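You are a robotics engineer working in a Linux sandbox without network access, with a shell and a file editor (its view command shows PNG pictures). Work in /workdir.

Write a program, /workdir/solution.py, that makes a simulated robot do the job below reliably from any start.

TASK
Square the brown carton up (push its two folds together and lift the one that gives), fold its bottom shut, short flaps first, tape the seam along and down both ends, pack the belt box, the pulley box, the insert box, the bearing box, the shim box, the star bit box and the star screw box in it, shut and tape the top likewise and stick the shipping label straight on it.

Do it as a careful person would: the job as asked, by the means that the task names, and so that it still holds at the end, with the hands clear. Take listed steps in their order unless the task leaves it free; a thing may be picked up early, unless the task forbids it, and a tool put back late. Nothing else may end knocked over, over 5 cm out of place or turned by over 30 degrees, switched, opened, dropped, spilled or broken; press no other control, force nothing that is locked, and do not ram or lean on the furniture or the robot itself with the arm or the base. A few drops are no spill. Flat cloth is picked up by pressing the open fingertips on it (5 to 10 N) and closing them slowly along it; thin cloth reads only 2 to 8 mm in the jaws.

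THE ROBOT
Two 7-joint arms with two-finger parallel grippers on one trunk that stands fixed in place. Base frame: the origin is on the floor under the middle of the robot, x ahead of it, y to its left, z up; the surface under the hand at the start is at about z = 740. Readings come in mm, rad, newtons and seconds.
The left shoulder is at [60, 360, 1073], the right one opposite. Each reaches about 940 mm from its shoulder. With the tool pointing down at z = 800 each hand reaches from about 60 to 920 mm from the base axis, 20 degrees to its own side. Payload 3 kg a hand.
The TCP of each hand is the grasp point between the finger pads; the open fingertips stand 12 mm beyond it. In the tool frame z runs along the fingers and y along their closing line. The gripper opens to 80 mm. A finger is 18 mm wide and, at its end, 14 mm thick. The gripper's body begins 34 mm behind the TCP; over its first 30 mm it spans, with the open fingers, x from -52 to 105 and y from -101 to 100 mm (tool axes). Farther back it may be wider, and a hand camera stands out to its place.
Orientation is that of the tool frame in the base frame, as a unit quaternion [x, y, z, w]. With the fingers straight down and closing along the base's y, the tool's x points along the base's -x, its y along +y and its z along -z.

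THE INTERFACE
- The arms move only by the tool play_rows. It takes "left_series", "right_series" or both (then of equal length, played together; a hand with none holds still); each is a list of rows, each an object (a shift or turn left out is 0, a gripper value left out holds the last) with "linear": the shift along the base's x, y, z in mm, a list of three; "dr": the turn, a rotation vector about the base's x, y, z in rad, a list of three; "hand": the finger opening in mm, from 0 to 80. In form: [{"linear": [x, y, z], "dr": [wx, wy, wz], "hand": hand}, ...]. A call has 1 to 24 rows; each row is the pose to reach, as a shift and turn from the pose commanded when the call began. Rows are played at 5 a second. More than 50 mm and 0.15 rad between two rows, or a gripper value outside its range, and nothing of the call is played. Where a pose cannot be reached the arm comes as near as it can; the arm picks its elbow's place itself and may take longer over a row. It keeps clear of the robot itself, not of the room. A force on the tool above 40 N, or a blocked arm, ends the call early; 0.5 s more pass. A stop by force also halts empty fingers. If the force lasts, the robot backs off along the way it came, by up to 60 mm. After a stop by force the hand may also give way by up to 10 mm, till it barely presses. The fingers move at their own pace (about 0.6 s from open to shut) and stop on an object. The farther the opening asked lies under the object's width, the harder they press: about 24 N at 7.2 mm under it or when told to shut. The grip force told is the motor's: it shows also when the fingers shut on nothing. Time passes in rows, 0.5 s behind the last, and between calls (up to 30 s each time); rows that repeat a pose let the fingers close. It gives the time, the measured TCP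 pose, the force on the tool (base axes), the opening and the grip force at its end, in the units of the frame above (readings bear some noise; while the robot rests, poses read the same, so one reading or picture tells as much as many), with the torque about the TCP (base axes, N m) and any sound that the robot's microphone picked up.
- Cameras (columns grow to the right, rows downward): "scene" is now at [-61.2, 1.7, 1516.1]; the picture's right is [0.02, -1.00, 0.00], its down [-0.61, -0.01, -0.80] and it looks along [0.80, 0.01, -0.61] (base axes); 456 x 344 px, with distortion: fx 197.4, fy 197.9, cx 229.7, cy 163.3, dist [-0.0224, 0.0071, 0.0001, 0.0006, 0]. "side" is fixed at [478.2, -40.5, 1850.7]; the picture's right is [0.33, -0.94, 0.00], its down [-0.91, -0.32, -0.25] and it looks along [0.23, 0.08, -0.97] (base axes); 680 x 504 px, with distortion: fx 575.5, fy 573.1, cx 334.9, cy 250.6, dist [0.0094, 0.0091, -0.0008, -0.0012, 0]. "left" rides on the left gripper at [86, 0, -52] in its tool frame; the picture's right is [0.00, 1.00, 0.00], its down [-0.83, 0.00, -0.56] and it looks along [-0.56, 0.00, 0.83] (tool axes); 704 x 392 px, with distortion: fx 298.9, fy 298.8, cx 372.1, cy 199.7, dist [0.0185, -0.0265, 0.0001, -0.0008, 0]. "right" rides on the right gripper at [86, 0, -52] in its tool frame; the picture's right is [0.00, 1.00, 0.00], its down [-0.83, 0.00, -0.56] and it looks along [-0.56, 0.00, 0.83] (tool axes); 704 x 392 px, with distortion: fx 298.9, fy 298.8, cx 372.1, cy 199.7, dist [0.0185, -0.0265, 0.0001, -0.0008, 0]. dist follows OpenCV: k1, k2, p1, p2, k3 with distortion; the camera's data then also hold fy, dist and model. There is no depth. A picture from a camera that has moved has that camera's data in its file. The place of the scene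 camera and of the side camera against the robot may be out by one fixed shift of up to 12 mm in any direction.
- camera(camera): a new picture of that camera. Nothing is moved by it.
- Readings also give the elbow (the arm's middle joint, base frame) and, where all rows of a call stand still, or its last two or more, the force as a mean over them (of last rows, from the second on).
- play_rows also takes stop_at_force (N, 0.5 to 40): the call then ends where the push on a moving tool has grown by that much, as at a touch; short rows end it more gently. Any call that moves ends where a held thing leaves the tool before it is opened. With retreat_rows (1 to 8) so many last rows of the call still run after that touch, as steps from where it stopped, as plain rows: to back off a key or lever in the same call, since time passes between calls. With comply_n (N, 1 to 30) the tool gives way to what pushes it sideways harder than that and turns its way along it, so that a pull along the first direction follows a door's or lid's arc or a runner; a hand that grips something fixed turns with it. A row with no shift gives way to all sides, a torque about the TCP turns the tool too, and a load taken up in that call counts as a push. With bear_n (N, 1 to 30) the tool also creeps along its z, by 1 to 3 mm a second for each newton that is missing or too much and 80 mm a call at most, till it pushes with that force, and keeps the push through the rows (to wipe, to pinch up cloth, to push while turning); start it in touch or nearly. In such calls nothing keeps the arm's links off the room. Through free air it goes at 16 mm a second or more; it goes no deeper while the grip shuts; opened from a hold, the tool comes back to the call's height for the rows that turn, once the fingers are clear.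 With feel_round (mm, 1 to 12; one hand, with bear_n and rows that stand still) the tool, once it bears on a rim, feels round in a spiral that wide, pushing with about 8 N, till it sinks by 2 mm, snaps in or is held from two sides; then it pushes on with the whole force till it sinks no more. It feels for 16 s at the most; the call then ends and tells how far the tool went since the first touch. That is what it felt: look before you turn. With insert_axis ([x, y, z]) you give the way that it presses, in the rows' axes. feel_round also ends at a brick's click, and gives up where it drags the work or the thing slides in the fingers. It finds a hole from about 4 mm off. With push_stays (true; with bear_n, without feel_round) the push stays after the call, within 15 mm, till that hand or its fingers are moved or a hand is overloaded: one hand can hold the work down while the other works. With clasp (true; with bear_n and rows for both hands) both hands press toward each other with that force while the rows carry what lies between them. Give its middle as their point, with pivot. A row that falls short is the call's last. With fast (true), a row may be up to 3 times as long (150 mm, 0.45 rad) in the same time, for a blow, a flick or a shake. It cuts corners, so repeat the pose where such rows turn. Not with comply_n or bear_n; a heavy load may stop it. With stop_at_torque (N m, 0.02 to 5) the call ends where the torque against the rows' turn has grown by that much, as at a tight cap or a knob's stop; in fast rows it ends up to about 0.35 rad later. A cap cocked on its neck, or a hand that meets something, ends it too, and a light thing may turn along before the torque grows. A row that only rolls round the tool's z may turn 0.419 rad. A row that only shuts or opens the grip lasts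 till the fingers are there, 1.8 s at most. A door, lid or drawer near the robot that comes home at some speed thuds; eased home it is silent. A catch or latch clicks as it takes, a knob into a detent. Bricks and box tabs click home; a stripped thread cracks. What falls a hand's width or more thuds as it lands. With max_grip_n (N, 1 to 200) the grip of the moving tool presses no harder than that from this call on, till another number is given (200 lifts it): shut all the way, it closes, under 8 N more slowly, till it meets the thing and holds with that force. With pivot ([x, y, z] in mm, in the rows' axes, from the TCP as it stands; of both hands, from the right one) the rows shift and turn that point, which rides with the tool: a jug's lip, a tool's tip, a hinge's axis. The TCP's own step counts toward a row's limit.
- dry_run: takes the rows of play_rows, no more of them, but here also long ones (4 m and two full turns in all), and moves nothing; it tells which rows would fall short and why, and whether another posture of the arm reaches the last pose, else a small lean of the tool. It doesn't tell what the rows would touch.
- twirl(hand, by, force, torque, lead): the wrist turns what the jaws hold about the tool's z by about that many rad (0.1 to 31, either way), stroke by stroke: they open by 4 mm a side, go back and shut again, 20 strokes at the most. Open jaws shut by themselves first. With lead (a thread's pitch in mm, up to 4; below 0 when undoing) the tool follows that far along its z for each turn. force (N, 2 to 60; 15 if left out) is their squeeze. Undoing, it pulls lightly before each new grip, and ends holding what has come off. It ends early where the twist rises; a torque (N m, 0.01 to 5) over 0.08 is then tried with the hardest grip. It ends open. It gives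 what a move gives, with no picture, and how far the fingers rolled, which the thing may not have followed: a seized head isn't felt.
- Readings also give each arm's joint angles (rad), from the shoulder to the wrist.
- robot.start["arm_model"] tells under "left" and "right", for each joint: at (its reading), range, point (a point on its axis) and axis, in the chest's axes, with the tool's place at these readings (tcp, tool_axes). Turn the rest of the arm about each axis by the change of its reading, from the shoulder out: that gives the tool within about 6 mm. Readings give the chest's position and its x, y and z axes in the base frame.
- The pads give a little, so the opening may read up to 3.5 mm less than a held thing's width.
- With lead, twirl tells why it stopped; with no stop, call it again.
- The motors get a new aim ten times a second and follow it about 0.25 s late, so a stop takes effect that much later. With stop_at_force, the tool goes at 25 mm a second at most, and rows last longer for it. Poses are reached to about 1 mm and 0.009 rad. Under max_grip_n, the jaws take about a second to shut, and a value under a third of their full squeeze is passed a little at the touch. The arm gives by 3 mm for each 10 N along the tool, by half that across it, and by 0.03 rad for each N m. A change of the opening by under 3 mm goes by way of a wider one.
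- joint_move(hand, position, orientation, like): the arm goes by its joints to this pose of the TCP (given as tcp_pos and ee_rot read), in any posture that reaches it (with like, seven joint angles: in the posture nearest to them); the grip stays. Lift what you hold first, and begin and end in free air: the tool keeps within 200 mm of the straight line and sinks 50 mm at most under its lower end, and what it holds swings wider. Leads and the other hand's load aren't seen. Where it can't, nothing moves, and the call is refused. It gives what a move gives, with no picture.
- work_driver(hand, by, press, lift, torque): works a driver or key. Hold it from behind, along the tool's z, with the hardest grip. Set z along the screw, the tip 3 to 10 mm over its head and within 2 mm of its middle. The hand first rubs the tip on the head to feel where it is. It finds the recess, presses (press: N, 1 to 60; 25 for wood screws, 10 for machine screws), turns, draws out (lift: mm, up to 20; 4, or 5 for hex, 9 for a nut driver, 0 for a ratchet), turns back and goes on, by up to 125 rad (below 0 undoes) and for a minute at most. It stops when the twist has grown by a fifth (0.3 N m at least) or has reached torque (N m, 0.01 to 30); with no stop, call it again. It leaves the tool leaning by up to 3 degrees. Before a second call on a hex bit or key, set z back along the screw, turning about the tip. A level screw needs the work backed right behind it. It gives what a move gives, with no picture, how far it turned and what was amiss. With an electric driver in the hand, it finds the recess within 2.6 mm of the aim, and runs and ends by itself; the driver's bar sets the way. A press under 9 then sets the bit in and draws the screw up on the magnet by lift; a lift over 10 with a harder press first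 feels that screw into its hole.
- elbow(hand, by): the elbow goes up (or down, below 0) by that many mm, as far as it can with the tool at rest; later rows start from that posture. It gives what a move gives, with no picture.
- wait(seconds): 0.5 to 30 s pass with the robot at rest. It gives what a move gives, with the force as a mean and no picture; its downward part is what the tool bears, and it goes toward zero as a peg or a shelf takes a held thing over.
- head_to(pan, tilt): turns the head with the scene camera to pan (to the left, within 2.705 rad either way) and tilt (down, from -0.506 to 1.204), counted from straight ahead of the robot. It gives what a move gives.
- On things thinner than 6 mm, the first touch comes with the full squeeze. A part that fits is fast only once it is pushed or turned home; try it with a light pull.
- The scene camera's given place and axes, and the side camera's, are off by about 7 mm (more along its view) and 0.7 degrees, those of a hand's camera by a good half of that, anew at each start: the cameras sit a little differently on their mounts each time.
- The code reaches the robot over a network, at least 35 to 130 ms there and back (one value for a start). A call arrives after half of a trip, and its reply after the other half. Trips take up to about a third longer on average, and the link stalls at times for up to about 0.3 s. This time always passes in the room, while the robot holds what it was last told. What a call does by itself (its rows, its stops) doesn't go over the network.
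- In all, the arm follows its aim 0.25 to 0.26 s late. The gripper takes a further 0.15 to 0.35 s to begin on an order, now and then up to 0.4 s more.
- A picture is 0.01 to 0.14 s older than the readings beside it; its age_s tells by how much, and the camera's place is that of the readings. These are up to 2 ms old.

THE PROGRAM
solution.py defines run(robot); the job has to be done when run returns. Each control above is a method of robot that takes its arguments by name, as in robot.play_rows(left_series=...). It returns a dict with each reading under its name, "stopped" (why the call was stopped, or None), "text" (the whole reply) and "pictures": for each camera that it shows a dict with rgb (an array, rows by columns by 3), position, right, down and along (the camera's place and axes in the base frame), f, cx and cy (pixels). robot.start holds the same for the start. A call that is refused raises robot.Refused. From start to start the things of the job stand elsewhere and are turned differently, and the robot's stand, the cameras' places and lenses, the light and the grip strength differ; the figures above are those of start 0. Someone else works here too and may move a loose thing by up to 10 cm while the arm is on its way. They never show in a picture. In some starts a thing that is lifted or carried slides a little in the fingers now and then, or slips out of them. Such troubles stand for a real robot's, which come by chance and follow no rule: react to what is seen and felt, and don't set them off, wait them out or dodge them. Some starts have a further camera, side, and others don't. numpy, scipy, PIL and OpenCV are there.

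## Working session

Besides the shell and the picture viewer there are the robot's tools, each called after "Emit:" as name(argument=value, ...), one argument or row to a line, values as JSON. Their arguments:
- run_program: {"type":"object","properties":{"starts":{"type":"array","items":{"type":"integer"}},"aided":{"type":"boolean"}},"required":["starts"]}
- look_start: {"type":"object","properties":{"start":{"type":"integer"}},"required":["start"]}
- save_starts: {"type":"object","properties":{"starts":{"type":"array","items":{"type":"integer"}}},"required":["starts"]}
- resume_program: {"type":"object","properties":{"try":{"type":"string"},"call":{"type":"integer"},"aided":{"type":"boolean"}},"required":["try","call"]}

Start 0 reads:
t: 0.0
left_tcp_pos: [501.1, 382.2, 1049.3]
left_ee_rot: [0.0, 1.0, 0.0, 0.0]
left_contact_force: [-0.2, 0.4, 1.0]
left_torque: [0.01, -0.01, 0.01]
left_finger_gap: 80.1
left_gripper_force: 0.1
left_joint angles: [-0.058, -0.293, 0.007, 2.447, 0.003, 0.986, -0.052]
left_elbow: [48.8, 360.2, 1399.7]
right_tcp_pos: [533.7, -93.9, 1067.9]
right_ee_rot: [0.0, 1.0, 0.0, 0.0]
right_contact_force: [-0.4, -1.3, 0.3]
right_torque: [-0.01, -0.01, -0.02]
right_finger_gap: 79.9
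right_gripper_force: 0.1
right_joint angles: [0.773, -0.009, -0.262, 2.089, -0.002, 1.061, 0.513]
right_elbow: [128.7, -322.5, 1391.9]
chest position: [-0.1, -0.1, 1073.1]
chest axes: [[1.0, 0.0, 0.0], [0.0, 1.0, 0.0], [0.0, 0.0, 1.0]]
head pan, tilt: [0.016, 0.651]
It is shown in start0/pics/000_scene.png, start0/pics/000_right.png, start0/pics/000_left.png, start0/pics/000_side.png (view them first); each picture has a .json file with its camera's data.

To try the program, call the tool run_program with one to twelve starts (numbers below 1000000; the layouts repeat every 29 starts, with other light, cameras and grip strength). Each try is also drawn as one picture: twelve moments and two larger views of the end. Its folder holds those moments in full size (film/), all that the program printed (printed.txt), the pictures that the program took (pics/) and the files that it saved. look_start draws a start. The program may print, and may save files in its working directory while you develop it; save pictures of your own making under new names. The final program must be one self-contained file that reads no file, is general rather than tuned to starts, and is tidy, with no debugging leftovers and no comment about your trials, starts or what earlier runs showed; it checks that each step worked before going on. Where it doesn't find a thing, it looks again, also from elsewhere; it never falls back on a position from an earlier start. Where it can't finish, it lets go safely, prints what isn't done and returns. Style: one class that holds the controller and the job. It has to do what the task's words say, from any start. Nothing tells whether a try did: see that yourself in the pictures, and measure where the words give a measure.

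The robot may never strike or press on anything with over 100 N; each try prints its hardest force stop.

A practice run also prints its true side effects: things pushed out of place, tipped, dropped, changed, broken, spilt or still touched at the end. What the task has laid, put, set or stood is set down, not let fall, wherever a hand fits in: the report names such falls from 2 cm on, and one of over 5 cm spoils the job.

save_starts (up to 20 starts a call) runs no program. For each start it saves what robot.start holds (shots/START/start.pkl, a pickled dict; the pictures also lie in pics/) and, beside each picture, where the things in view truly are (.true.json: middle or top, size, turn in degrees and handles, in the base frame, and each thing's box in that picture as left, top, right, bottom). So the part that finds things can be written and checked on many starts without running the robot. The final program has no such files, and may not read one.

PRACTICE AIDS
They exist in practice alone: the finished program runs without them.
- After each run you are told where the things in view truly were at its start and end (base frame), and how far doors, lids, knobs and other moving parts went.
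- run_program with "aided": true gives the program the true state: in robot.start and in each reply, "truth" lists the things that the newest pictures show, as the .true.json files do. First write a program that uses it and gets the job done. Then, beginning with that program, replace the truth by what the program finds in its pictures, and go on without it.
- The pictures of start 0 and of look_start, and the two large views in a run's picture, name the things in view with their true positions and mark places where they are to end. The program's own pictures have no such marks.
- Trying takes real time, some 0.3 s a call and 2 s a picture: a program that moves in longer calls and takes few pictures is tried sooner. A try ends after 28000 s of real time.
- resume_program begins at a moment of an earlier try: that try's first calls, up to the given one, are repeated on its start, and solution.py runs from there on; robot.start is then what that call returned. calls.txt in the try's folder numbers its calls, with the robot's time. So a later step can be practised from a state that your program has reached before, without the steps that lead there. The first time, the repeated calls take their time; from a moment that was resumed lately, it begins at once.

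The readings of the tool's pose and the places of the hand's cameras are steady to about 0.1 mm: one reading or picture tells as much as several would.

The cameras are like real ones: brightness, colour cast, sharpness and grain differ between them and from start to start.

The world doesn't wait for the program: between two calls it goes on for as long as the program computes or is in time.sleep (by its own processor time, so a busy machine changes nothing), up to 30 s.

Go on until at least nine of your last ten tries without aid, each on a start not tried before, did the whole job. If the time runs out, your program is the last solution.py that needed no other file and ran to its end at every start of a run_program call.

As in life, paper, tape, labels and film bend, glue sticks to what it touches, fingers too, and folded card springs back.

```bash
cd /workdir; ls -laR . | head -50; nproc; free -g; python3 -V; cat start0/pics/*.json
```

```text
.:
total 16
drwxr-xr-x  4 agent agent 4096 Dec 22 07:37 .
drwxr-xr-x 22 root  root  4096 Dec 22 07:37 ..
drwxr-xr-x  2 agent agent 4096 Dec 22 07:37 pics
drwxr-xr-x  3 agent agent 4096 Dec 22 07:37 start0

./pics:
total 8
drwxr-xr-x 2 agent agent 4096 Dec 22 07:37 .
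drwxr-xr-x 4 agent agent 4096 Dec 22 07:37 ..

./start0:
total 12
drwxr-xr-x 3 agent agent 4096 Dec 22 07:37 .
drwxr-xr-x 4 agent agent 4096 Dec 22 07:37 ..
drwxr-xr-x 2 agent agent 4096 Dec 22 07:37 pics

./start0/pics:
total 1336
drwxr-xr-x 2 agent agent   4096 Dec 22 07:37 .
drwxr-xr-x 3 agent agent   4096 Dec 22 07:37 ..
-rw-r--r-- 1 agent agent    272 Jan  1  1970 000_left.json
-rw-r--r-- 1 agent agent 326499 Jan  1  1970 000_left.png
-rw-r--r-- 1 agent agent    273 Jan  1  1970 000_right.json
-rw-r--r-- 1 agent agent 342459 Jan  1  1970 000_right.png
-rw-r--r-- 1 agent agent    270 Jan  1  1970 000_scene.json
-rw-r--r-- 1 agent agent 215965 Jan  1  1970 000_scene.png
-rw-r--r-- 1 agent agent    274 Jan  1  1970 000_side.json
-rw-r--r-- 1 agent agent 453610 Jan  1  1970 000_side.png
2
               total        used        free      shared  buff/cache   available
Mem:               3           0           3           0           0           3
Swap:              0           0           0
Python 3.13.15
{"position": [414.6, 382.1, 1101.9], "right": [0.0002, 1.0, 0.0007], "down": [0.8263, -0.0007, 0.5632], "along": [0.5632, 0.0004, -0.8263], "f": 298.9, "cx": 372.1, "cy": 199.7, "fy": 298.8, "dist": [0.0185, -0.0265, 0.0001, -0.0008, 0], "model": "radial", "age_s": 0.029}{"position": [446.9, -94.0, 1119.5], "right": [-0.0002, 1.0, 0.0014], "down": [0.8259, -0.0007, 0.5638], "along": [0.5638, 0.0013, -0.8259], "f": 298.9, "cx": 372.1, "cy": 199.7, "fy": 298.8, "dist": [0.0185, -0.0265, 0.0001, -0.0008, 0], "model": "radial", "age_s": 0.026}{"position": [-61.2, 1.7, 1516.1], "right": [0.0165, -0.9999, 0.0], "down": [-0.6062, -0.01, -0.7953], "along": [0.7952, 0.0131, -0.6062], "f": 197.4, "cx": 229.7, "cy": 163.3, "fy": 197.9, "dist": [-0.0224, 0.0071, 0.0001, 0.0006, 0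], "model": "radial", "age_s": 0.024}{"position": [478.2, -40.5, 1850.7], "right": [0.3329, -0.943, 0.0], "down": [-0.9135, -0.3225, -0.2479], "along": [0.2338, 0.0825, -0.9688], "f": 575.5, "cx": 334.9, "cy": 250.6, "fy": 573.1, "dist": [0.0094, 0.0091, -0.0008, -0.0012, 0], "model": "radial", "age_s": 0.109}
```

View /workdir/start0/pics/000_scene.png

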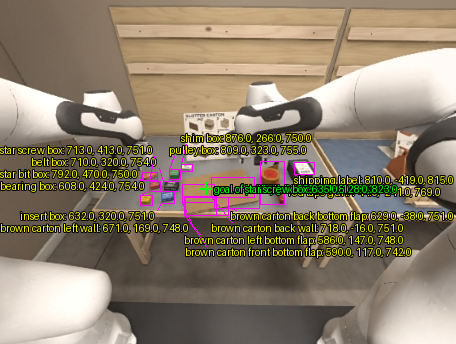

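View /workdir/start0/pics/000_side.png

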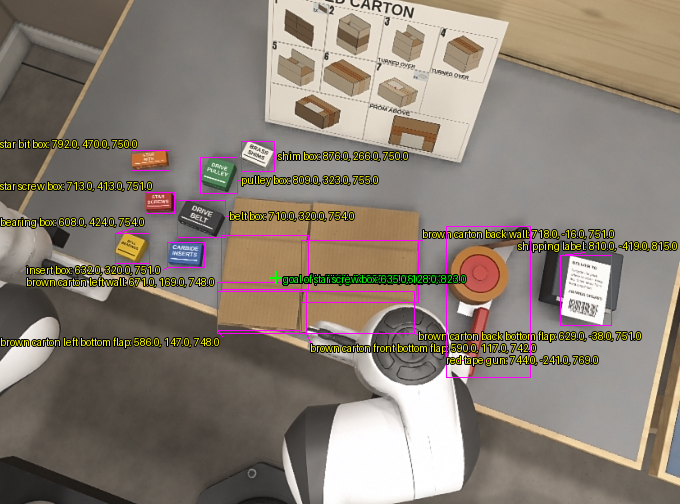

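View /workdir/start0/pics/000_left.png

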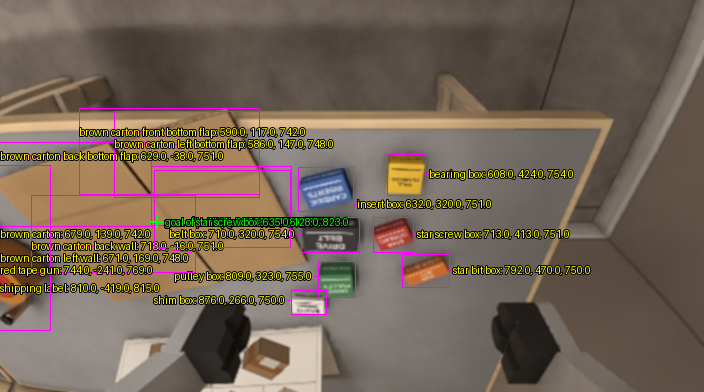

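View /workdir/start0/pics/000_right.png

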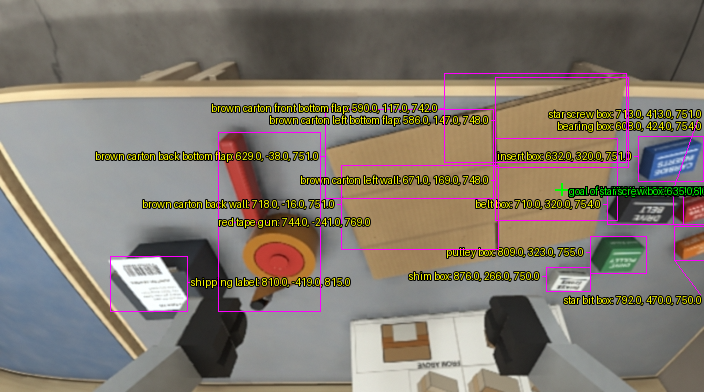

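Emit:
save_starts(
  starts=[0,1,2,3,4,5,6,7,8,9,10,11,12,13,14,15,16,17,18,19],
)

```text
shots/0: start.pkl, pics/000_scene.true.json, pics/000_right.true.json, pics/000_left.true.json, pics/000_side.true.json
shots/1: start.pkl, pics/000_scene.true.json, pics/000_right.true.json, pics/000_left.true.json, pics/000_side.true.json
shots/2: start.pkl, pics/000_scene.true.json, pics/000_right.true.json, pics/000_left.true.json, pics/000_side.true.json
shots/3: start.pkl, pics/000_scene.true.json, pics/000_right.true.json, pics/000_left.true.json, pics/000_side.true.json
shots/4: start.pkl, pics/000_scene.true.json, pics/000_right.true.json, pics/000_left.true.json, pics/000_side.true.json
shots/5: start.pkl, pics/000_scene.true.json, pics/000_right.true.json, pics/000_left.true.json, pics/000_side.true.json
shots/6: start.pkl, pics/000_scene.true.json, pics/000_right.true.json, pics/000_left.true.json, pics/000_side.true.json
shots/7: start.pkl, pics/000_scene.true.json, pics/000_right.true.json, pics/000_left.true.json, pics/000_side.true.json
shots/8: start.pkl, pics/000_scene.true.json, pics/000_right.true.json, pics/000_left.true.json, pics/000_side.true.json
shots/9: start.pkl, pics/000_scene.true.json, pics/000_right.true.json, pics/000_left.true.json, pics/000_side.true.json
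shots/10: start.pkl, pics/000_scene.true.json, pics/000_right.true.json, pics/000_left.true.json, pics/000_side.true.json
shots/11: start.pkl, pics/000_scene.true.json, pics/000_right.true.json, pics/000_left.true.json, pics/000_side.true.json
shots/12: start.pkl, pics/000_scene.true.json, pics/000_right.true.json, pics/000_left.true.json, pics/000_side.true.json
shots/13: start.pkl, pics/000_scene.true.json, pics/000_right.true.json, pics/000_left.true.json, pics/000_side.true.json
shots/14: start.pkl, pics/000_scene.true.json, pics/000_right.true.json, pics/000_left.true.json, pics/000_side.true.json
shots/15: start.pkl, pics/000_scene.true.json, pics/000_right.true.json, pics/000_left.true.json, pics/000_side.true.json
shots/16: start.pkl, pics/000_scene.true.json, pics/000_right.true.json, pics/000_left.true.json, pics/000_side.true.json
shots/17: start.pkl, pics/000_scene.true.json, pics/000_right.true.json, pics/000_left.true.json, pics/000_side.true.json
shots/18: start.pkl, pics/000_scene.true.json, pics/000_right.true.json, pics/000_left.true.json, pics/000_side.true.json
shots/19: start.pkl, pics/000_scene.true.json, pics/000_right.true.json, pics/000_left.true.json, pics/000_side.true.json
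```

```bash
cd /workdir; ls shots/0 shots/0/pics; cat shots/0/pics/000_side.true.json; echo; cat shots/0/pics/000_scene.true.json; python3 -c "
import pickle
d=pickle.load(open('shots/0/start.pkl','rb'))
for k,v in d.items():
    if k!='pictures': print(k, v)
    else:
        for c,p in v.items(): print(c,{a:(b if a!='rgb' else b.shape) for a,b in p.items()})
"
```

```text
shots/0:
pics
start.pkl

shots/0/pics:
000_left.json
000_left.png
000_left.true.json
000_right.json
000_right.png
000_right.true.json
000_scene.json
000_scene.png
000_scene.true.json
000_side.json
000_side.png
000_side.true.json
{"time_s": 0.0, "things": [{"name": "brown carton", "centre": [679.0, 139.0, 742.0], "size": [220.0, 101.0, 4.0], "yaw": -76.0, "tilt": 0, "foot_top_z": [740.0, 743.0]}, {"name": "belt box", "centre": [710.0, 320.0, 754.0], "size": [80.0, 44.0, 28.0], "yaw": -92.0, "tilt": 0, "foot_top_z": [740.0, 768.0], "box": [177, 200, 225, 237]}, {"name": "brown carton inside", "top": [635.0, 128.0, 823.0], "size": [208.0, 148.0], "yaw": -76.0}, {"name": "pulley box", "centre": [809.0, 323.0, 755.0], "size": [54.0, 54.0, 30.0], "yaw": -88.0, "tilt": 0, "foot_top_z": [740.0, 770.0], "box": [200, 157, 237, 193]}, {"name": "insert box", "centre": [632.0, 320.0, 751.0], "size": [62.0, 42.0, 22.0], "yaw": -75.0, "tilt": 0, "foot_top_z": [740.0, 762.0], "box": [167, 242, 204, 267]}, {"name": "bearing box", "centre": [608.0, 424.0, 754.0], "size": [44.0, 44.0, 28.0], "yaw": -93.0, "tilt": 0, "foot_top_z": [740.0, 768.0], "box": [115, 233, 149, 263]}, {"name": "shim box", "centre": [876.0, 266.0, 750.0], "size": [58.0, 38.0, 20.0], "yaw": -94.0, "tilt": 0, "foot_top_z": [740.0, 760.0], "box": [241, 141, 274, 171]}, {"name": "star bit box", "centre": [792.0, 470.0, 750.0], "size": [70.0, 28.0, 20.0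], "yaw": -62.0, "tilt": 0, "foot_top_z": [740.0, 760.0], "box": [131, 150, 169, 170]}, {"name": "star screw box", "centre": [713.0, 413.0, 751.0], "size": [52.0, 34.0, 22.0], "yaw": -67.0, "tilt": 0, "foot_top_z": [740.0, 762.0], "box": [145, 192, 174, 213]}, {"name": "shipping label", "centre": [810.0, -419.0, 815.0], "size": [76.0, 114.0, 0.0], "yaw": -85.0, "tilt": 0, "foot_top_z": [814.0, 816.0], "box": [560, 255, 611, 325]}, {"name": "brown carton back bottom flap", "centre": [629.0, -38.0, 751.0], "handles": [[607.0, -81.0, 751.0]], "moves": "turns", "axis": [0.25, -0.97, 0.0], "pivot": [669.0, -28.0, 751.0], "now": 0.0, "shut_open": [90.0, 0.0], "box": [299, 291, 414, 333]}, {"name": "brown carton back wall", "centre": [718.0, -16.0, 751.0], "moves": "turns", "axis": [-0.97, -0.25, 0.0], "pivot": [745.0, -122.0, 749.0], "now": 178.0, "shut_open": [90.0, 0.0], "box": [301, 240, 418, 302]}, {"name": "brown carton left bottom flap", "centre": [586.0, 147.0, 748.0], "handles": [[561.0, 114.0, 749.0]], "moves": "turns", "axis": [0.25, -0.97, 0.03], "pivot": [626.0, 157.0, 748.0], "now": 0.0, "shut_open": [90.0, 0.0], "box": [217, 282, 301, 330]}, {"name": "brown carton front bottom flap", "centre": [590.0, 117.0, 742.0], "handles": [[550.0, 143.0, 742.0]], "moves": "turns", "axis": [-0.25, 0.97, 0.0], "pivot": [629.0, 127.0, 742.0], "now": 0.0, "shut_open": [90.0, 0.0], "box": [217, 291, 306, 333]}, {"name": "brown carton left wall", "centre": [671.0, 169.0, 748.0], "moves": "turns", "axis": [-0.97, -0.25, 0.0], "pivot": [691.0, 91.0, 749.0], "now": 2.0, "shut_open": [90.0, 0.0], "box": [221, 235, 308, 289]}, {"name": "red tape gun", "centre": [744.0, -241.0, 769.0], "size": [307.0, 125.0, 58.0], "yaw": 2.0, "tilt": 0, "foot_top_z": [740.0, 798.0], "handles": [[651.0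, -262.0, 769.0]], "box": [446, 226, 530, 377]}]}
{"time_s": 0.0, "things": [{"name": "brown carton", "centre": [679.0, 139.0, 742.0], "size": [220.0, 101.0, 4.0], "yaw": -76.0, "tilt": 0, "foot_top_z": [740.0, 743.0]}, {"name": "belt box", "centre": [710.0, 320.0, 754.0], "size": [80.0, 44.0, 28.0], "yaw": -92.0, "tilt": 0, "foot_top_z": [740.0, 768.0], "box": [163, 181, 179, 191]}, {"name": "brown carton inside", "top": [635.0, 128.0, 823.0], "size": [208.0, 148.0], "yaw": -76.0}, {"name": "pulley box", "centre": [809.0, 323.0, 755.0], "size": [54.0, 54.0, 30.0], "yaw": -88.0, "tilt": 0, "foot_top_z": [740.0, 770.0], "box": [169, 169, 180, 179]}, {"name": "insert box", "centre": [632.0, 320.0, 751.0], "size": [62.0, 42.0, 22.0], "yaw": -75.0, "tilt": 0, "foot_top_z": [740.0, 762.0], "box": [161, 191, 174, 203]}, {"name": "bearing box", "centre": [608.0, 424.0, 754.0], "size": [44.0, 44.0, 28.0], "yaw": -93.0, "tilt": 0, "foot_top_z": [740.0, 768.0], "box": [140, 195, 152, 205]}, {"name": "shim box", "centre": [876.0, 266.0, 750.0], "size": [58.0, 38.0, 20.0], "yaw": -94.0, "tilt": 0, "foot_top_z": [740.0, 760.0], "box": [181, 164, 192, 171]}, {"name": "star bit box", "centre": [792.0, 470.0, 750.0], "size": [70.0, 28.0, 20.0], "yaw": -62.0, "tilt": 0, "foot_top_z": [740.0, 760.0], "box": [142, 172, 157, 180]}, {"name": "star screw box", "centre": [713.0, 413.0, 751.0], "size": [52.0, 34.0, 22.0], "yaw": -67.0, "tilt": 0, "foot_top_z": [740.0, 762.0], "box": [149, 181, 160, 191]}, {"name": "shipping label", "centre": [810.0, -419.0, 815.0], "size": [76.0, 114.0, 0.0], "yaw": -85.0, "tilt": 0, "foot_top_z": [814.0, 816.0], "box": [294, 162, 314, 174]}, {"name": "brown carton back bottom flap", "centre": [629.0, -38.0, 751.0], "handles": [[607.0, -81.0, 751.0]], "moves":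 "turns", "axis": [0.25, -0.97, 0.0], "pivot": [669.0, -28.0, 751.0], "now": 0.0, "shut_open": [90.0, 0.0], "box": [214, 190, 259, 208]}, {"name": "brown carton back wall", "centre": [718.0, -16.0, 751.0], "moves": "turns", "axis": [-0.97, -0.25, 0.0], "pivot": [745.0, -122.0, 749.0], "now": 178.0, "shut_open": [90.0, 0.0], "box": [211, 177, 254, 197]}, {"name": "brown carton left bottom flap", "centre": [586.0, 147.0, 748.0], "handles": [[561.0, 114.0, 749.0]], "moves": "turns", "axis": [0.25, -0.97, 0.03], "pivot": [626.0, 157.0, 748.0], "now": 0.0, "shut_open": [90.0, 0.0], "box": [184, 196, 216, 215]}, {"name": "brown carton front bottom flap", "centre": [590.0, 117.0, 742.0], "handles": [[550.0, 143.0, 742.0]], "moves": "turns", "axis": [-0.25, 0.97, 0.0], "pivot": [629.0, 127.0, 742.0], "now": 0.0, "shut_open": [90.0, 0.0], "box": [185, 197, 228, 215]}, {"name": "brown carton left wall", "centre": [671.0, 169.0, 748.0], "moves": "turns", "axis": [-0.97, -0.25, 0.0], "pivot": [691.0, 91.0, 749.0], "now": 2.0, "shut_open": [90.0, 0.0], "box": [182, 184, 214, 202]}, {"name": "red tape gun", "centre": [744.0, -241.0, 769.0], "size": [307.0, 125.0, 58.0], "yaw": 2.0, "tilt": 0, "foot_top_z": [740.0, 798.0], "handles": [[651.0, -262.0, 769.0]], "box": [260, 161, 284, 204]}]}stopped None
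text t: 0.0
left_tcp_pos: [501.1, 382.2, 1049.3]
left_ee_rot: [0.0, 1.0, 0.0, 0.0]
left_contact_force: [-0.2, 0.4, 1.0]
left_torque: [0.01, -0.01, 0.01]
left_finger_gap: 80.1
left_gripper_force: 0.1
left_joint angles: [-0.058, -0.293, 0.007, 2.447, 0.003, 0.986, -0.052]
left_elbow: [48.8, 360.2, 1399.7]
right_tcp_pos: [533.7, -93.9, 1067.9]
right_ee_rot: [0.0, 1.0, 0.0, 0.0]
right_contact_force: [-0.4, -1.3, 0.3]
right_torque: [-0.01, -0.01, -0.02]
right_finger_gap: 79.9
right_gripper_force: 0.1
right_joint angles: [0.773, -0.009, -0.262, 2.089, -0.002, 1.061, 0.513]
right_elbow: [128.7, -322.5, 1391.9]
chest position: [-0.1, -0.1, 1073.1]
chest axes: [[1.0, 0.0, 0.0], [0.0, 1.0, 0.0], [0.0, 0.0, 1.0]]
head pan, tilt: [0.016, 0.651]
t 0.0
left_tcp_pos [501.1, 382.2, 1049.3]
left_ee_rot [0.0, 1.0, 0.0, 0.0]
left_contact_force [-0.2, 0.4, 1.0]
left_torque [0.01, -0.01, 0.01]
left_finger_gap 80.1
left_gripper_force 0.1
left_joint angles [-0.058, -0.293, 0.007, 2.447, 0.003, 0.986, -0.052]
left_elbow [48.8, 360.2, 1399.7]
right_tcp_pos [533.7, -93.9, 1067.9]
right_ee_rot [0.0, 1.0, 0.0, 0.0]
right_contact_force [-0.4, -1.3, 0.3]
right_torque [-0.01, -0.01, -0.02]
right_finger_gap 79.9
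right_gripper_force 0.1
right_joint angles [0.773, -0.009, -0.262, 2.089, -0.002, 1.061, 0.513]
right_elbow [128.7, -322.5, 1391.9]
chest position [-0.1, -0.1, 1073.1]
chest axes [[1.0, 0.0, 0.0], [0.0, 1.0, 0.0], [0.0, 0.0, 1.0]]
head pan, tilt [0.016, 0.651]
scene {'position': array([ -61.2,    1.7, 1516.1]), 'right': array([ 0.0165, -0.9999,  0.    ]), 'down': array([-0.6062, -0.01  , -0.7953]), 'along': array([ 0.7952,  0.0131, -0.6062]), 'f': 197.4, 'cx': 229.7, 'cy': 163.3, 'fy': 197.9, 'dist': array([-0.0224,  0.0071,  0.0001,  0.0006,  0.    ]), 'model': 'radial', 'age_s': 0.024, 'rgb': (344, 456, 3)}
right {'position': array([ 446.9,  -94. , 1119.5]), 'right': array([-2.0e-04,  1.0e+00,  1.4e-03]), 'down': array([ 8.259e-01, -7.000e-04,  5.638e-01]), 'along': array([ 0.5638,  0.0013, -0.8259]), 'f': 298.9, 'cx': 372.1, 'cy': 199.7, 'fy': 298.8, 'dist': array([ 0.0185, -0.0265,  0.0001, -0.0008,  0.    ]), 'model': 'radial', 'age_s': 0.026, 'rgb': (392, 704, 3)}
left {'position': array([ 414.6,  382.1, 1101.9]), 'right': array([2.e-04, 1.e+00, 7.e-04]), 'down': array([ 8.263e-01, -7.000e-04,  5.632e-01]), 'along': array([ 5.632e-01,  4.000e-04, -8.263e-01]), 'f': 298.9, 'cx': 372.1, 'cy': 199.7, 'fy': 298.8, 'dist': array([ 0.0185, -0.0265,  0.0001, -0.0008,  0.    ]), 'model': 'radial', 'age_s': 0.029, 'rgb': (392, 704, 3)}
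side {'position': array([ 478.2,  -40.5, 1850.7]), 'right': array([ 0.3329, -0.943 ,  0.    ]), 'down': array([-0.9135, -0.3225, -0.2479]), 'along': array([ 0.2338,  0.0825, -0.9688]), 'f': 575.5, 'cx': 334.9, 'cy': 250.6, 'fy': 573.1, 'dist': array([ 0.0094,  0.0091, -0.0008, -0.0012,  0.    ]), 'model': 'radial', 'age_s': 0.109, 'rgb': (504, 680, 3)}
arm_model {'left': {'at': [-0.05812, -0.29234, 0.00785, 2.44713, 0.00262, 0.98681, -0.05219], 'range': [[-2.86234, 2.86234], [-1.72788, 1.72788], [-2.86234, 2.86234], [0.10472, 3.03687], [-2.86234, 2.86234], [-0.57596, 3.12414], [-3.64774, 2.07694]], 'point': [[60.0, 360.0, 0.0], [60.0, 360.0, 0.0], [-30.9, 354.7, 302.6], [48.0, 358.6, 326.4], [413.3, 377.5, 183.5], [413.3, 377.5, 183.5], [501.2, 382.1, 76.5]], 'axis': [[0.0, 0.0, -1.0], [-0.0582, 0.9983, 0.0], [0.2878, 0.0168, -0.9576], [-0.0507, 0.9987, 0.0023], [-0.8332, -0.0435, 0.5513], [-0.0521, 0.9986, 0.0], [0.0, 0.0, 1.0]], 'slides': [False, False, False, False, False, False, False], 'tcp': [501.2, 382.1, -23.5], 'tool_axes': [[-1.0, -0.0001, 0.0], [-0.0001, 1.0, 0.0], [0.0, 0.0, -1.0]]}, 'right': {'at': [0.77388, -0.00942, -0.26128, 2.08829, -0.00244, 1.06186, 0.5133], 'range': [[-2.86234, 2.86234], [-1.72788, 1.72788], [-2.86234, 2.86234], [0.10472, 3.03687], [-2.86234, 2.86234], [-0.57596, 3.12414], [-3.64774, 2.07694]], 'point': [[60.0, -360.0, 0.0], [60.0, -360.0, 0.0], [57.9, -362.1, 316.0], [129.8, -321.6, 316.7], [457.0, -137.2, 201.9], [457.0, -137.2, 201.9], [533.6, -93.9, 94.9]], 'axis': [[0.0, 0.0, 1.0], [-0.6989, 0.7152, 0.0], [-0.0068, -0.0066, 1.0], [-0.4904, 0.8715, 0.0024], [0.7607, 0.4294, -0.4868], [-0.4914, 0.8709, 0.0003], [0.0004, 0.0006, -1.0]], 'slides': [False, False, False, False, False, False, False], 'tcp': [533.7, -93.9, -5.1], 'tool_axes':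 [[-1.0, -0.0004, -0.0004], [-0.0004, 1.0, 0.0006], [0.0004, 0.0006, -1.0]]}}
```

Emit:
save_starts(
  starts=[20,21,22,23,24,25,26,27,28],
)

```text
shots/20: start.pkl, pics/000_scene.true.json, pics/000_right.true.json, pics/000_left.true.json, pics/000_side.true.json
shots/21: start.pkl, pics/000_scene.true.json, pics/000_right.true.json, pics/000_left.true.json, pics/000_side.true.json
shots/22: start.pkl, pics/000_scene.true.json, pics/000_right.true.json, pics/000_left.true.json, pics/000_side.true.json
shots/23: start.pkl, pics/000_scene.true.json, pics/000_right.true.json, pics/000_left.true.json, pics/000_side.true.json
shots/24: start.pkl, pics/000_scene.true.json, pics/000_right.true.json, pics/000_left.true.json, pics/000_side.true.json
shots/25: start.pkl, pics/000_scene.true.json, pics/000_right.true.json, pics/000_left.true.json, pics/000_side.true.json
shots/26: start.pkl, pics/000_scene.true.json, pics/000_right.true.json, pics/000_left.true.json, pics/000_side.true.json
shots/27: start.pkl, pics/000_scene.true.json, pics/000_right.true.json, pics/000_left.true.json, pics/000_side.true.json
shots/28: start.pkl, pics/000_scene.true.json, pics/000_right.true.json, pics/000_left.true.json, pics/000_side.true.json
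```

```bash
cd /workdir; mkdir -p tmp; cat > tmp/tab.py <<'E'
import pickle,json,glob
for s in range(29):
    d=pickle.load(open(f'shots/{s}/start.pkl','rb'))
    T={}
    for f in glob.glob(f'shots/{s}/pics/*.true.json'):
        for t in json.load(open(f))['things']: T[t['name']]=t
    print(s, list(d['pictures']), d['left_tcp_pos'], d['right_tcp_pos'], d['chest position'])
    for n in ['brown carton','brown carton inside','red tape gun','shipping label']:
        t=T.get(n)
        if t: print('    ',n,t.get('centre',t.get('top')),t['size'],t['yaw'],t.get('handles'),t.get('foot_top_z'))
    print('    ',[ (n[:-4],t['centre'][:2],t['yaw']) for n,t in T.items() if n.endswith('box')])
E
python3 tmp/tab.py
```

```text
0 ['scene', 'right', 'left', 'side'] [501.1, 382.2, 1049.3] [533.7, -93.9, 1067.9] [-0.1, -0.1, 1073.1]
     brown carton [679.0, 139.0, 742.0] [220.0, 101.0, 4.0] -76.0 None [740.0, 743.0]
     brown carton inside [635.0, 128.0, 823.0] [208.0, 148.0] -76.0 None None
     red tape gun [744.0, -241.0, 769.0] [307.0, 125.0, 58.0] 2.0 [[651.0, -262.0, 769.0]] [740.0, 798.0]
     shipping label [810.0, -419.0, 815.0] [76.0, 114.0, 0.0] -85.0 None [814.0, 816.0]
     [('belt', [710.0, 320.0], -92.0), ('pulley', [809.0, 323.0], -88.0), ('insert', [632.0, 320.0], -75.0), ('bearing', [608.0, 424.0], -93.0), ('shim', [876.0, 266.0], -94.0), ('star bit', [792.0, 470.0], -62.0), ('star screw', [713.0, 413.0], -67.0)]
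1 ['scene', 'right', 'left', 'side'] [434.9, 414.6, 1049.2] [606.0, -103.9, 1077.5] [-0.2, -0.0, 1073.1]
     brown carton [668.0, 97.0, 742.0] [220.0, 101.0, 4.0] -91.0 None [740.0, 743.0]
     brown carton inside [623.0, 98.0, 823.0] [208.0, 148.0] -91.0 None None
     red tape gun [744.0, -241.0, 769.0] [307.0, 125.0, 58.0] 2.0 [[651.0, -262.0, 769.0]] [740.0, 798.0]
     shipping label [852.0, -417.0, 815.0] [76.0, 114.0, 0.0] -106.0 None [814.0, 816.0]
     [('belt', [726.0, 313.0], -77.0), ('pulley', [816.0, 326.0], -87.0), ('insert', [619.0, 280.0], -105.0), ('bearing', [601.0, 445.0], -100.0), ('shim', [912.0, 330.0], -75.0), ('star bit', [831.0, 425.0], -91.0), ('star screw', [720.0, 464.0], -80.0)]
2 ['scene', 'right', 'left', 'side'] [525.8, 438.1, 993.6] [482.3, -52.4, 1042.0] [-0.1, -0.0, 1072.9]
     brown carton [670.0, 127.0, 742.0] [220.0, 101.0, 4.0] -70.0 None [740.0, 743.0]
     brown carton inside [628.0, 112.0, 823.0] [208.0, 148.0] -70.0 None None
     shipping label [885.0, -400.0, 815.0] [76.0, 114.0, 0.0] -92.0 None [814.0, 816.0]
     [('belt', [698.0, 315.0], -72.0), ('pulley', [810.0, 304.0], -91.0), ('insert', [621.0, 295.0], -93.0), ('bearing', [638.0, 415.0], -118.0), ('shim', [900.0, 284.0], -105.0), ('star bit', [835.0, 425.0], -76.0), ('star screw', [724.0, 465.0], -68.0)]
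3 ['scene', 'right', 'left', 'side'] [498.6, 426.9, 1007.2] [610.4, -11.9, 1009.0] [0.1, -0.1, 1072.9]
     brown carton [653.0, 141.0, 742.0] [220.0, 101.0, 4.0] -78.0 None [740.0, 743.0]
     brown carton inside [610.0, 132.0, 823.0] [208.0, 148.0] -78.0 None None
     shipping label [757.0, -399.0, 815.0] [76.0, 114.0, 0.0] -118.0 None [814.0, 816.0]
     [('belt', [735.0, 332.0], -92.0), ('pulley', [810.0, 327.0], -100.0), ('insert', [637.0, 314.0], -99.0), ('bearing', [648.0, 459.0], -97.0), ('shim', [885.0, 427.0], -105.0), ('star bit', [804.0, 414.0], -122.0), ('star screw', [737.0, 419.0], -96.0)]
4 ['scene', 'right', 'left', 'side'] [522.2, 397.5, 1039.9] [613.2, -111.3, 1060.5] [-0.1, -0.2, 1072.9]
     brown carton [711.0, 90.0, 742.0] [220.0, 101.0, 4.0] -84.0 None [740.0, 743.0]
     brown carton inside [667.0, 86.0, 823.0] [208.0, 148.0] -84.0 None None
     red tape gun [744.0, -241.0, 769.0] [307.0, 125.0, 58.0] 2.0 [[651.0, -262.0, 769.0]] [740.0, 798.0]
     shipping label [724.0, -432.0, 815.0] [76.0, 114.0, 0.0] -100.0 None [814.0, 816.0]
     [('belt', [681.0, 300.0], -77.0), ('pulley', [803.0, 265.0], -97.0), ('insert', [587.0, 284.0], -77.0), ('bearing', [647.0, 447.0], -102.0), ('shim', [878.0, 337.0], -116.0), ('star bit', [851.0, 443.0], -126.0), ('star screw', [714.0, 464.0], -103.0)]
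5 ['scene', 'right', 'left', 'side'] [495.5, 400.0, 1045.3] [483.0, -46.3, 1044.3] [0.1, -0.0, 1073.0]
     brown carton [725.0, 130.0, 742.0] [220.0, 101.0, 4.0] -90.0 None [740.0, 743.0]
     brown carton inside [680.0, 130.0, 823.0] [208.0, 148.0] -90.0 None None
     red tape gun [744.0, -241.0, 769.0] [307.0, 125.0, 58.0] 2.0 [[651.0, -262.0, 769.0]] [740.0, 798.0]
     shipping label [845.0, -380.0, 815.0] [76.0, 114.0, 0.0] -90.0 None [814.0, 816.0]
     [('belt', [710.0, 320.0], -92.0), ('pulley', [800.0, 310.0], -86.0), ('insert', [625.0, 315.0], -87.0), ('bearing', [640.0, 415.0], -95.0), ('shim', [885.0, 340.0], -88.0), ('star bit', [805.0, 415.0], -94.0), ('star screw', [725.0, 420.0], -84.0)]
6 ['scene', 'right', 'left', 'side'] [518.3, 445.3, 1043.0] [522.0, -35.2, 1002.3] [0.1, -0.1, 1073.1]
     brown carton [725.0, 130.0, 742.0] [220.0, 101.0, 4.0] -90.0 None [740.0, 743.0]
     brown carton inside [680.0, 130.0, 823.0] [208.0, 148.0] -90.0 None None
     shipping label [845.0, -380.0, 815.0] [76.0, 114.0, 0.0] -90.0 None [814.0, 816.0]
     [('belt', [710.0, 320.0], -92.0), ('pulley', [800.0, 310.0], -86.0), ('insert', [625.0, 315.0], -87.0), ('bearing', [640.0, 415.0], -95.0), ('shim', [885.0, 340.0], -88.0), ('star bit', [805.0, 415.0], -94.0), ('star screw', [725.0, 420.0], -84.0)]
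7 ['scene', 'right', 'left', 'side'] [528.4, 416.6, 1072.6] [645.4, -112.2, 978.0] [-0.1, -0.2, 1072.9]
     brown carton [725.0, 130.0, 742.0] [220.0, 101.0, 4.0] -90.0 None [740.0, 743.0]
     brown carton inside [680.0, 130.0, 823.0] [208.0, 148.0] -90.0 None None
     red tape gun [744.0, -241.0, 769.0] [307.0, 125.0, 58.0] 2.0 [[651.0, -262.0, 769.0]] [740.0, 798.0]
     shipping label [845.0, -380.0, 815.0] [76.0, 114.0, 0.0] -90.0 None [814.0, 816.0]
     [('belt', [710.0, 320.0], -92.0), ('pulley', [800.0, 310.0], -86.0), ('insert', [625.0, 315.0], -87.0), ('bearing', [640.0, 415.0], -95.0), ('shim', [885.0, 340.0], -88.0), ('star bit', [805.0, 415.0], -94.0), ('star screw', [725.0, 420.0], -84.0)]
8 ['scene', 'right', 'left', 'side'] [492.0, 486.1, 1008.5] [480.5, -68.8, 1023.1] [-0.0, -0.2, 1072.9]
     brown carton [725.0, 130.0, 742.0] [220.0, 101.0, 4.0] -90.0 None [740.0, 743.0]
     brown carton inside [680.0, 130.0, 823.0] [208.0, 148.0] -90.0 None None
     red tape gun [744.0, -241.0, 769.0] [307.0, 125.0, 58.0] 2.0 [[651.0, -262.0, 769.0]] [740.0, 798.0]
     shipping label [845.0, -380.0, 815.0] [76.0, 114.0, 0.0] -90.0 None [814.0, 816.0]
     [('belt', [710.0, 320.0], -92.0), ('pulley', [800.0, 310.0], -86.0), ('insert', [625.0, 315.0], -87.0), ('bearing', [640.0, 415.0], -95.0), ('shim', [885.0, 340.0], -88.0), ('star bit', [805.0, 415.0], -94.0), ('star screw', [725.0, 420.0], -84.0)]
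9 ['scene', 'right', 'left', 'side'] [541.0, 371.3, 989.0] [483.6, -39.1, 1025.8] [0.1, 0.0, 1073.1]
     brown carton [725.0, 130.0, 742.0] [220.0, 101.0, 4.0] -90.0 None [740.0, 743.0]
     brown carton inside [680.0, 130.0, 823.0] [208.0, 148.0] -90.0 None None
     shipping label [845.0, -380.0, 815.0] [76.0, 114.0, 0.0] -90.0 None [814.0, 816.0]
     [('belt', [710.0, 320.0], -92.0), ('pulley', [800.0, 310.0], -86.0), ('insert', [625.0, 315.0], -87.0), ('bearing', [640.0, 415.0], -95.0), ('shim', [885.0, 340.0], -88.0), ('star bit', [805.0, 415.0], -94.0), ('star screw', [725.0, 420.0], -84.0)]
10 ['scene', 'right', 'left', 'side'] [400.5, 326.1, 1068.3] [564.2, -108.0, 1066.0] [0.0, -0.1, 1073.0]
     brown carton inside [680.0, 130.0, 823.0] [208.0, 148.0] -90.0 None None
     red tape gun [744.0, -241.0, 769.0] [307.0, 125.0, 58.0] 2.0 [[651.0, -262.0, 769.0]] [740.0, 798.0]
     shipping label [845.0, -380.0, 815.0] [76.0, 114.0, 0.0] -90.0 None [814.0, 816.0]
     [('belt', [710.0, 320.0], -92.0), ('pulley', [800.0, 310.0], -86.0), ('insert', [625.0, 315.0], -87.0), ('bearing', [640.0, 415.0], -95.0), ('shim', [885.0, 340.0], -88.0), ('star bit', [805.0, 415.0], -94.0), ('star screw', [725.0, 420.0], -84.0)]
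11 ['scene', 'right', 'left', 'side'] [535.7, 399.8, 1060.9] [568.9, -26.0, 1059.5] [0.0, 0.0, 1073.0]
     brown carton [725.0, 130.0, 742.0] [220.0, 101.0, 4.0] -90.0 None [740.0, 743.0]
     brown carton inside [680.0, 130.0, 823.0] [208.0, 148.0] -90.0 None None
     shipping label [845.0, -380.0, 815.0] [76.0, 114.0, 0.0] -90.0 None [814.0, 816.0]
     [('belt', [710.0, 320.0], -92.0), ('pulley', [800.0, 310.0], -86.0), ('insert', [625.0, 315.0], -87.0), ('bearing', [640.0, 415.0], -95.0), ('shim', [885.0, 340.0], -88.0), ('star bit', [805.0, 415.0], -94.0), ('star screw', [725.0, 420.0], -84.0)]
12 ['scene', 'right', 'left', 'side'] [453.1, 411.7, 1033.3] [531.0, -74.7, 995.5] [0.0, -0.0, 1073.2]
     brown carton [725.0, 130.0, 742.0] [220.0, 101.0, 4.0] -90.0 None [740.0, 743.0]
     brown carton inside [680.0, 130.0, 823.0] [208.0, 148.0] -90.0 None None
     red tape gun [744.0, -241.0, 769.0] [307.0, 125.0, 58.0] 2.0 [[651.0, -262.0, 769.0]] [740.0, 798.0]
     shipping label [845.0, -380.0, 815.0] [76.0, 114.0, 0.0] -90.0 None [814.0, 816.0]
     [('belt', [710.0, 320.0], -92.0), ('pulley', [800.0, 310.0], -86.0), ('insert', [625.0, 315.0], -87.0), ('bearing', [640.0, 415.0], -95.0), ('shim', [885.0, 340.0], -88.0), ('star bit', [805.0, 415.0], -94.0), ('star screw', [725.0, 420.0], -84.0)]
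13 ['scene', 'right', 'left', 'side'] [478.9, 412.6, 984.6] [580.0, -32.9, 987.4] [0.1, -0.1, 1073.0]
     brown carton [725.0, 130.0, 742.0] [220.0, 101.0, 4.0] -90.0 None [740.0, 743.0]
     brown carton inside [680.0, 130.0, 823.0] [208.0, 148.0] -90.0 None None
     shipping label [845.0, -380.0, 815.0] [76.0, 114.0, 0.0] -90.0 None [814.0, 816.0]
     [('belt', [710.0, 320.0], -92.0), ('pulley', [800.0, 310.0], -86.0), ('insert', [625.0, 315.0], -87.0), ('bearing', [640.0, 415.0], -95.0), ('shim', [885.0, 340.0], -88.0), ('star bit', [805.0, 415.0], -94.0), ('star screw', [725.0, 420.0], -84.0)]
14 ['scene', 'right', 'left', 'side'] [528.6, 390.3, 1028.7] [570.9, -30.5, 995.7] [-0.0, -0.0, 1072.9]
     brown carton [725.0, 130.0, 742.0] [220.0, 101.0, 4.0] -90.0 None [740.0, 743.0]
     brown carton inside [680.0, 130.0, 823.0] [208.0, 148.0] -90.0 None None
     shipping label [845.0, -380.0, 815.0] [76.0, 114.0, 0.0] -90.0 None [814.0, 816.0]
     [('belt', [710.0, 320.0], -92.0), ('pulley', [800.0, 310.0], -86.0), ('insert', [625.0, 315.0], -87.0), ('bearing', [640.0, 415.0], -95.0), ('shim', [885.0, 340.0], -88.0), ('star bit', [805.0, 415.0], -94.0), ('star screw', [725.0, 420.0], -84.0)]
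15 ['scene', 'right', 'left', 'side'] [514.1, 368.7, 990.3] [628.3, -42.1, 983.4] [-0.0, -0.0, 1073.1]
     brown carton [725.0, 130.0, 742.0] [220.0, 101.0, 4.0] -90.0 None [740.0, 743.0]
     brown carton inside [680.0, 130.0, 823.0] [208.0, 148.0] -90.0 None None
     shipping label [845.0, -380.0, 815.0] [76.0, 114.0, 0.0] -90.0 None [814.0, 816.0]
     [('belt', [710.0, 320.0], -92.0), ('pulley', [800.0, 310.0], -86.0), ('insert', [625.0, 315.0], -87.0), ('bearing', [640.0, 415.0], -95.0), ('shim', [885.0, 340.0], -88.0), ('star bit', [805.0, 415.0], -94.0), ('star screw', [725.0, 420.0], -84.0)]
16 ['scene', 'right', 'left', 'side'] [523.7, 410.4, 981.1] [482.6, -50.1, 984.1] [0.2, -0.0, 1073.0]
     brown carton [725.0, 130.0, 742.0] [220.0, 101.0, 4.0] -90.0 None [740.0, 743.0]
     brown carton inside [680.0, 130.0, 823.0] [208.0, 148.0] -90.0 None None
     shipping label [845.0, -380.0, 815.0] [76.0, 114.0, 0.0] -90.0 None [814.0, 816.0]
     [('belt', [710.0, 320.0], -92.0), ('pulley', [800.0, 310.0], -86.0), ('insert', [625.0, 315.0], -87.0), ('bearing', [640.0, 415.0], -95.0), ('shim', [885.0, 340.0], -88.0), ('star bit', [805.0, 415.0], -94.0), ('star screw', [725.0, 420.0], -84.0)]
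17 ['scene', 'right', 'left', 'side'] [276.1, 720.1, 997.8] [480.0, -70.6, 1042.0] [-0.0, 0.1, 1073.0]
     brown carton [725.0, 130.0, 742.0] [220.0, 101.0, 4.0] -90.0 None [740.0, 743.0]
     brown carton inside [680.0, 130.0, 823.0] [208.0, 148.0] -90.0 None None
     red tape gun [744.0, -241.0, 769.0] [307.0, 125.0, 58.0] 2.0 [[651.0, -262.0, 769.0]] [740.0, 798.0]
     shipping label [845.0, -380.0, 815.0] [76.0, 114.0, 0.0] -90.0 None [814.0, 816.0]
     [('belt', [710.0, 320.0], -92.0), ('pulley', [800.0, 310.0], -86.0), ('insert', [625.0, 315.0], -87.0), ('bearing', [640.0, 415.0], -95.0), ('shim', [885.0, 340.0], -88.0), ('star bit', [805.0, 415.0], -94.0), ('star screw', [725.0, 420.0], -84.0)]
18 ['scene', 'right', 'left', 'side'] [449.8, 297.5, 1043.4] [678.8, -133.1, 1042.2] [0.0, 0.0, 1073.0]
     brown carton inside [680.0, 130.0, 823.0] [208.0, 148.0] -90.0 None None
     red tape gun [744.0, -241.0, 769.0] [307.0, 125.0, 58.0] 2.0 [[651.0, -262.0, 769.0]] [740.0, 798.0]
     shipping label [845.0, -380.0, 815.0] [76.0, 114.0, 0.0] -90.0 None [814.0, 816.0]
     [('belt', [710.0, 320.0], -92.0), ('pulley', [800.0, 310.0], -86.0), ('insert', [625.0, 315.0], -87.0), ('bearing', [640.0, 415.0], -95.0), ('shim', [885.0, 340.0], -88.0), ('star bit', [805.0, 415.0], -94.0), ('star screw', [725.0, 420.0], -84.0)]
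19 ['scene', 'right', 'left', 'side'] [519.8, 401.5, 1015.9] [408.7, -38.3, 1048.0] [0.1, -0.0, 1073.1]
     brown carton [725.0, 130.0, 742.0] [220.0, 101.0, 4.0] -90.0 None [740.0, 743.0]
     brown carton inside [680.0, 130.0, 823.0] [208.0, 148.0] -90.0 None None
     shipping label [845.0, -380.0, 815.0] [76.0, 114.0, 0.0] -90.0 None [814.0, 816.0]
     [('belt', [710.0, 320.0], -92.0), ('pulley', [800.0, 310.0], -86.0), ('insert', [625.0, 315.0], -87.0), ('bearing', [640.0, 415.0], -95.0), ('shim', [885.0, 340.0], -88.0), ('star bit', [805.0, 415.0], -94.0), ('star screw', [725.0, 420.0], -84.0)]
20 ['scene', 'right', 'left', 'side'] [510.0, 390.6, 1049.8] [503.5, -111.7, 1031.5] [0.3, 0.0, 1073.0]
     brown carton [725.0, 130.0, 742.0] [220.0, 101.0, 4.0] -90.0 None [740.0, 743.0]
     brown carton inside [680.0, 130.0, 823.0] [208.0, 148.0] -90.0 None None
     red tape gun [744.0, -241.0, 769.0] [307.0, 125.0, 58.0] 2.0 [[651.0, -262.0, 769.0]] [740.0, 798.0]
     shipping label [845.0, -380.0, 815.0] [76.0, 114.0, 0.0] -90.0 None [814.0, 816.0]
     [('belt', [710.0, 320.0], -92.0), ('pulley', [800.0, 310.0], -86.0), ('insert', [625.0, 315.0], -87.0), ('bearing', [640.0, 415.0], -95.0), ('shim', [885.0, 340.0], -88.0), ('star bit', [805.0, 415.0], -94.0), ('star screw', [725.0, 420.0], -84.0)]
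21 ['scene', 'right', 'left', 'side'] [541.6, 425.3, 1027.9] [406.5, -58.9, 1082.4] [0.1, 0.2, 1073.0]
     brown carton [725.0, 130.0, 742.0] [220.0, 101.0, 4.0] -90.0 None [740.0, 743.0]
     brown carton inside [680.0, 130.0, 823.0] [208.0, 148.0] -90.0 None None
     shipping label [845.0, -380.0, 815.0] [76.0, 114.0, 0.0] -90.0 None [814.0, 816.0]
     [('belt', [710.0, 320.0], -92.0), ('pulley', [800.0, 310.0], -86.0), ('insert', [625.0, 315.0], -87.0), ('bearing', [640.0, 415.0], -95.0), ('shim', [885.0, 340.0], -88.0), ('star bit', [805.0, 415.0], -94.0), ('star screw', [725.0, 420.0], -84.0)]
22 ['scene', 'right', 'left', 'side'] [497.3, 485.1, 1032.6] [481.0, -63.9, 1030.2] [-0.1, -0.0, 1073.0]
     brown carton [725.0, 130.0, 742.0] [220.0, 101.0, 4.0] -90.0 None [740.0, 743.0]
     brown carton inside [680.0, 130.0, 823.0] [208.0, 148.0] -90.0 None None
     red tape gun [744.0, -241.0, 769.0] [307.0, 125.0, 58.0] 2.0 [[651.0, -262.0, 769.0]] [740.0, 798.0]
     shipping label [845.0, -380.0, 815.0] [76.0, 114.0, 0.0] -90.0 None [814.0, 816.0]
     [('belt', [710.0, 320.0], -92.0), ('pulley', [800.0, 310.0], -86.0), ('insert', [625.0, 315.0], -87.0), ('bearing', [640.0, 415.0], -95.0), ('shim', [885.0, 340.0], -88.0), ('star bit', [805.0, 415.0], -94.0), ('star screw', [725.0, 420.0], -84.0)]
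23 ['scene', 'right', 'left', 'side'] [447.8, 297.6, 1032.6] [612.1, -123.5, 1013.5] [0.1, -0.0, 1072.9]
     brown carton inside [680.0, 130.0, 823.0] [208.0, 148.0] -90.0 None None
     red tape gun [744.0, -241.0, 769.0] [307.0, 125.0, 58.0] 2.0 [[651.0, -262.0, 769.0]] [740.0, 798.0]
     shipping label [845.0, -380.0, 815.0] [76.0, 114.0, 0.0] -90.0 None [814.0, 816.0]
     [('belt', [710.0, 320.0], -92.0), ('pulley', [800.0, 310.0], -86.0), ('insert', [625.0, 315.0], -87.0), ('bearing', [640.0, 415.0], -95.0), ('shim', [885.0, 340.0], -88.0), ('star bit', [805.0, 415.0], -94.0), ('star screw', [725.0, 420.0], -84.0)]
24 ['scene', 'right', 'left', 'side'] [487.1, 400.8, 1053.1] [483.4, -42.3, 1044.1] [-0.0, 0.1, 1073.0]
     brown carton [725.0, 130.0, 742.0] [220.0, 101.0, 4.0] -90.0 None [740.0, 743.0]
     brown carton inside [680.0, 130.0, 823.0] [208.0, 148.0] -90.0 None None
     red tape gun [744.0, -241.0, 769.0] [307.0, 125.0, 58.0] 2.0 [[651.0, -262.0, 769.0]] [740.0, 798.0]
     shipping label [845.0, -380.0, 815.0] [76.0, 114.0, 0.0] -90.0 None [814.0, 816.0]
     [('belt', [710.0, 320.0], -92.0), ('pulley', [800.0, 310.0], -86.0), ('insert', [625.0, 315.0], -87.0), ('bearing', [640.0, 415.0], -95.0), ('shim', [885.0, 340.0], -88.0), ('star bit', [805.0, 415.0], -94.0), ('star screw', [725.0, 420.0], -84.0)]
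25 ['scene', 'right', 'left', 'side'] [463.8, 398.9, 1074.5] [680.0, -135.2, 1001.1] [-0.1, 0.0, 1073.0]
     brown carton [725.0, 130.0, 742.0] [220.0, 101.0, 4.0] -90.0 None [740.0, 743.0]
     brown carton inside [680.0, 130.0, 823.0] [208.0, 148.0] -90.0 None None
     red tape gun [744.0, -241.0, 769.0] [307.0, 125.0, 58.0] 2.0 [[651.0, -262.0, 769.0]] [740.0, 798.0]
     shipping label [845.0, -380.0, 815.0] [76.0, 114.0, 0.0] -90.0 None [814.0, 816.0]
     [('belt', [710.0, 320.0], -92.0), ('pulley', [800.0, 310.0], -86.0), ('insert', [625.0, 315.0], -87.0), ('bearing', [640.0, 415.0], -95.0), ('shim', [885.0, 340.0], -88.0), ('star bit', [805.0, 415.0], -94.0), ('star screw', [725.0, 420.0], -84.0)]
26 ['scene', 'right', 'left', 'side'] [490.7, 402.7, 1017.5] [612.5, -37.7, 1014.1] [-0.0, -0.1, 1073.1]
     brown carton [725.0, 130.0, 742.0] [220.0, 101.0, 4.0] -90.0 None [740.0, 743.0]
     brown carton inside [680.0, 130.0, 823.0] [208.0, 148.0] -90.0 None None
     shipping label [845.0, -380.0, 815.0] [76.0, 114.0, 0.0] -90.0 None [814.0, 816.0]
     [('belt', [710.0, 320.0], -92.0), ('pulley', [800.0, 310.0], -86.0), ('insert', [625.0, 315.0], -87.0), ('bearing', [640.0, 415.0], -95.0), ('shim', [885.0, 340.0], -88.0), ('star bit', [805.0, 415.0], -94.0), ('star screw', [725.0, 420.0], -84.0)]
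27 ['scene', 'right', 'left', 'side'] [485.8, 353.6, 987.9] [578.4, -29.6, 997.0] [0.2, -0.1, 1073.0]
     brown carton [725.0, 130.0, 742.0] [220.0, 101.0, 4.0] -90.0 None [740.0, 743.0]
     brown carton inside [680.0, 130.0, 823.0] [208.0, 148.0] -90.0 None None
     shipping label [845.0, -380.0, 815.0] [76.0, 114.0, 0.0] -90.0 None [814.0, 816.0]
     [('belt', [710.0, 320.0], -92.0), ('pulley', [800.0, 310.0], -86.0), ('insert', [625.0, 315.0], -87.0), ('bearing', [640.0, 415.0], -95.0), ('shim', [885.0, 340.0], -88.0), ('star bit', [805.0, 415.0], -94.0), ('star screw', [725.0, 420.0], -84.0)]
28 ['scene', 'right', 'left', 'side'] [440.0, 359.4, 983.3] [520.1, -26.2, 1078.1] [0.1, -0.1, 1072.9]
     brown carton [725.0, 130.0, 742.0] [220.0, 101.0, 4.0] -90.0 None [740.0, 743.0]
     brown carton inside [680.0, 130.0, 823.0] [208.0, 148.0] -90.0 None None
     shipping label [845.0, -380.0, 815.0] [76.0, 114.0, 0.0] -90.0 None [814.0, 816.0]
     [('belt', [710.0, 320.0], -92.0), ('pulley', [800.0, 310.0], -86.0), ('insert', [625.0, 315.0], -87.0), ('bearing', [640.0, 415.0], -95.0), ('shim', [885.0, 340.0], -88.0), ('star bit', [805.0, 415.0], -94.0), ('star screw', [725.0, 420.0], -84.0)]
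```

```bash
cd /workdir; python3 -c "
from PIL import Image
ims=[Image.open(f'shots/{s}/pics/000_side.png') for s in [0,1,2,3,4,5]]
W=Image.new('RGB',(680*3,504*2))
for i,m in enumerate(ims): W.paste(m,((i%3)*680,(i//3)*504))
W.save('tmp/a.png')
m=Image.open('shots/0/pics/000_side.png').crop((250,0,520,175)).resize((1350,875),Image.LANCZOS); m.save('tmp/b.png')
"
```

```text
(no output)
```

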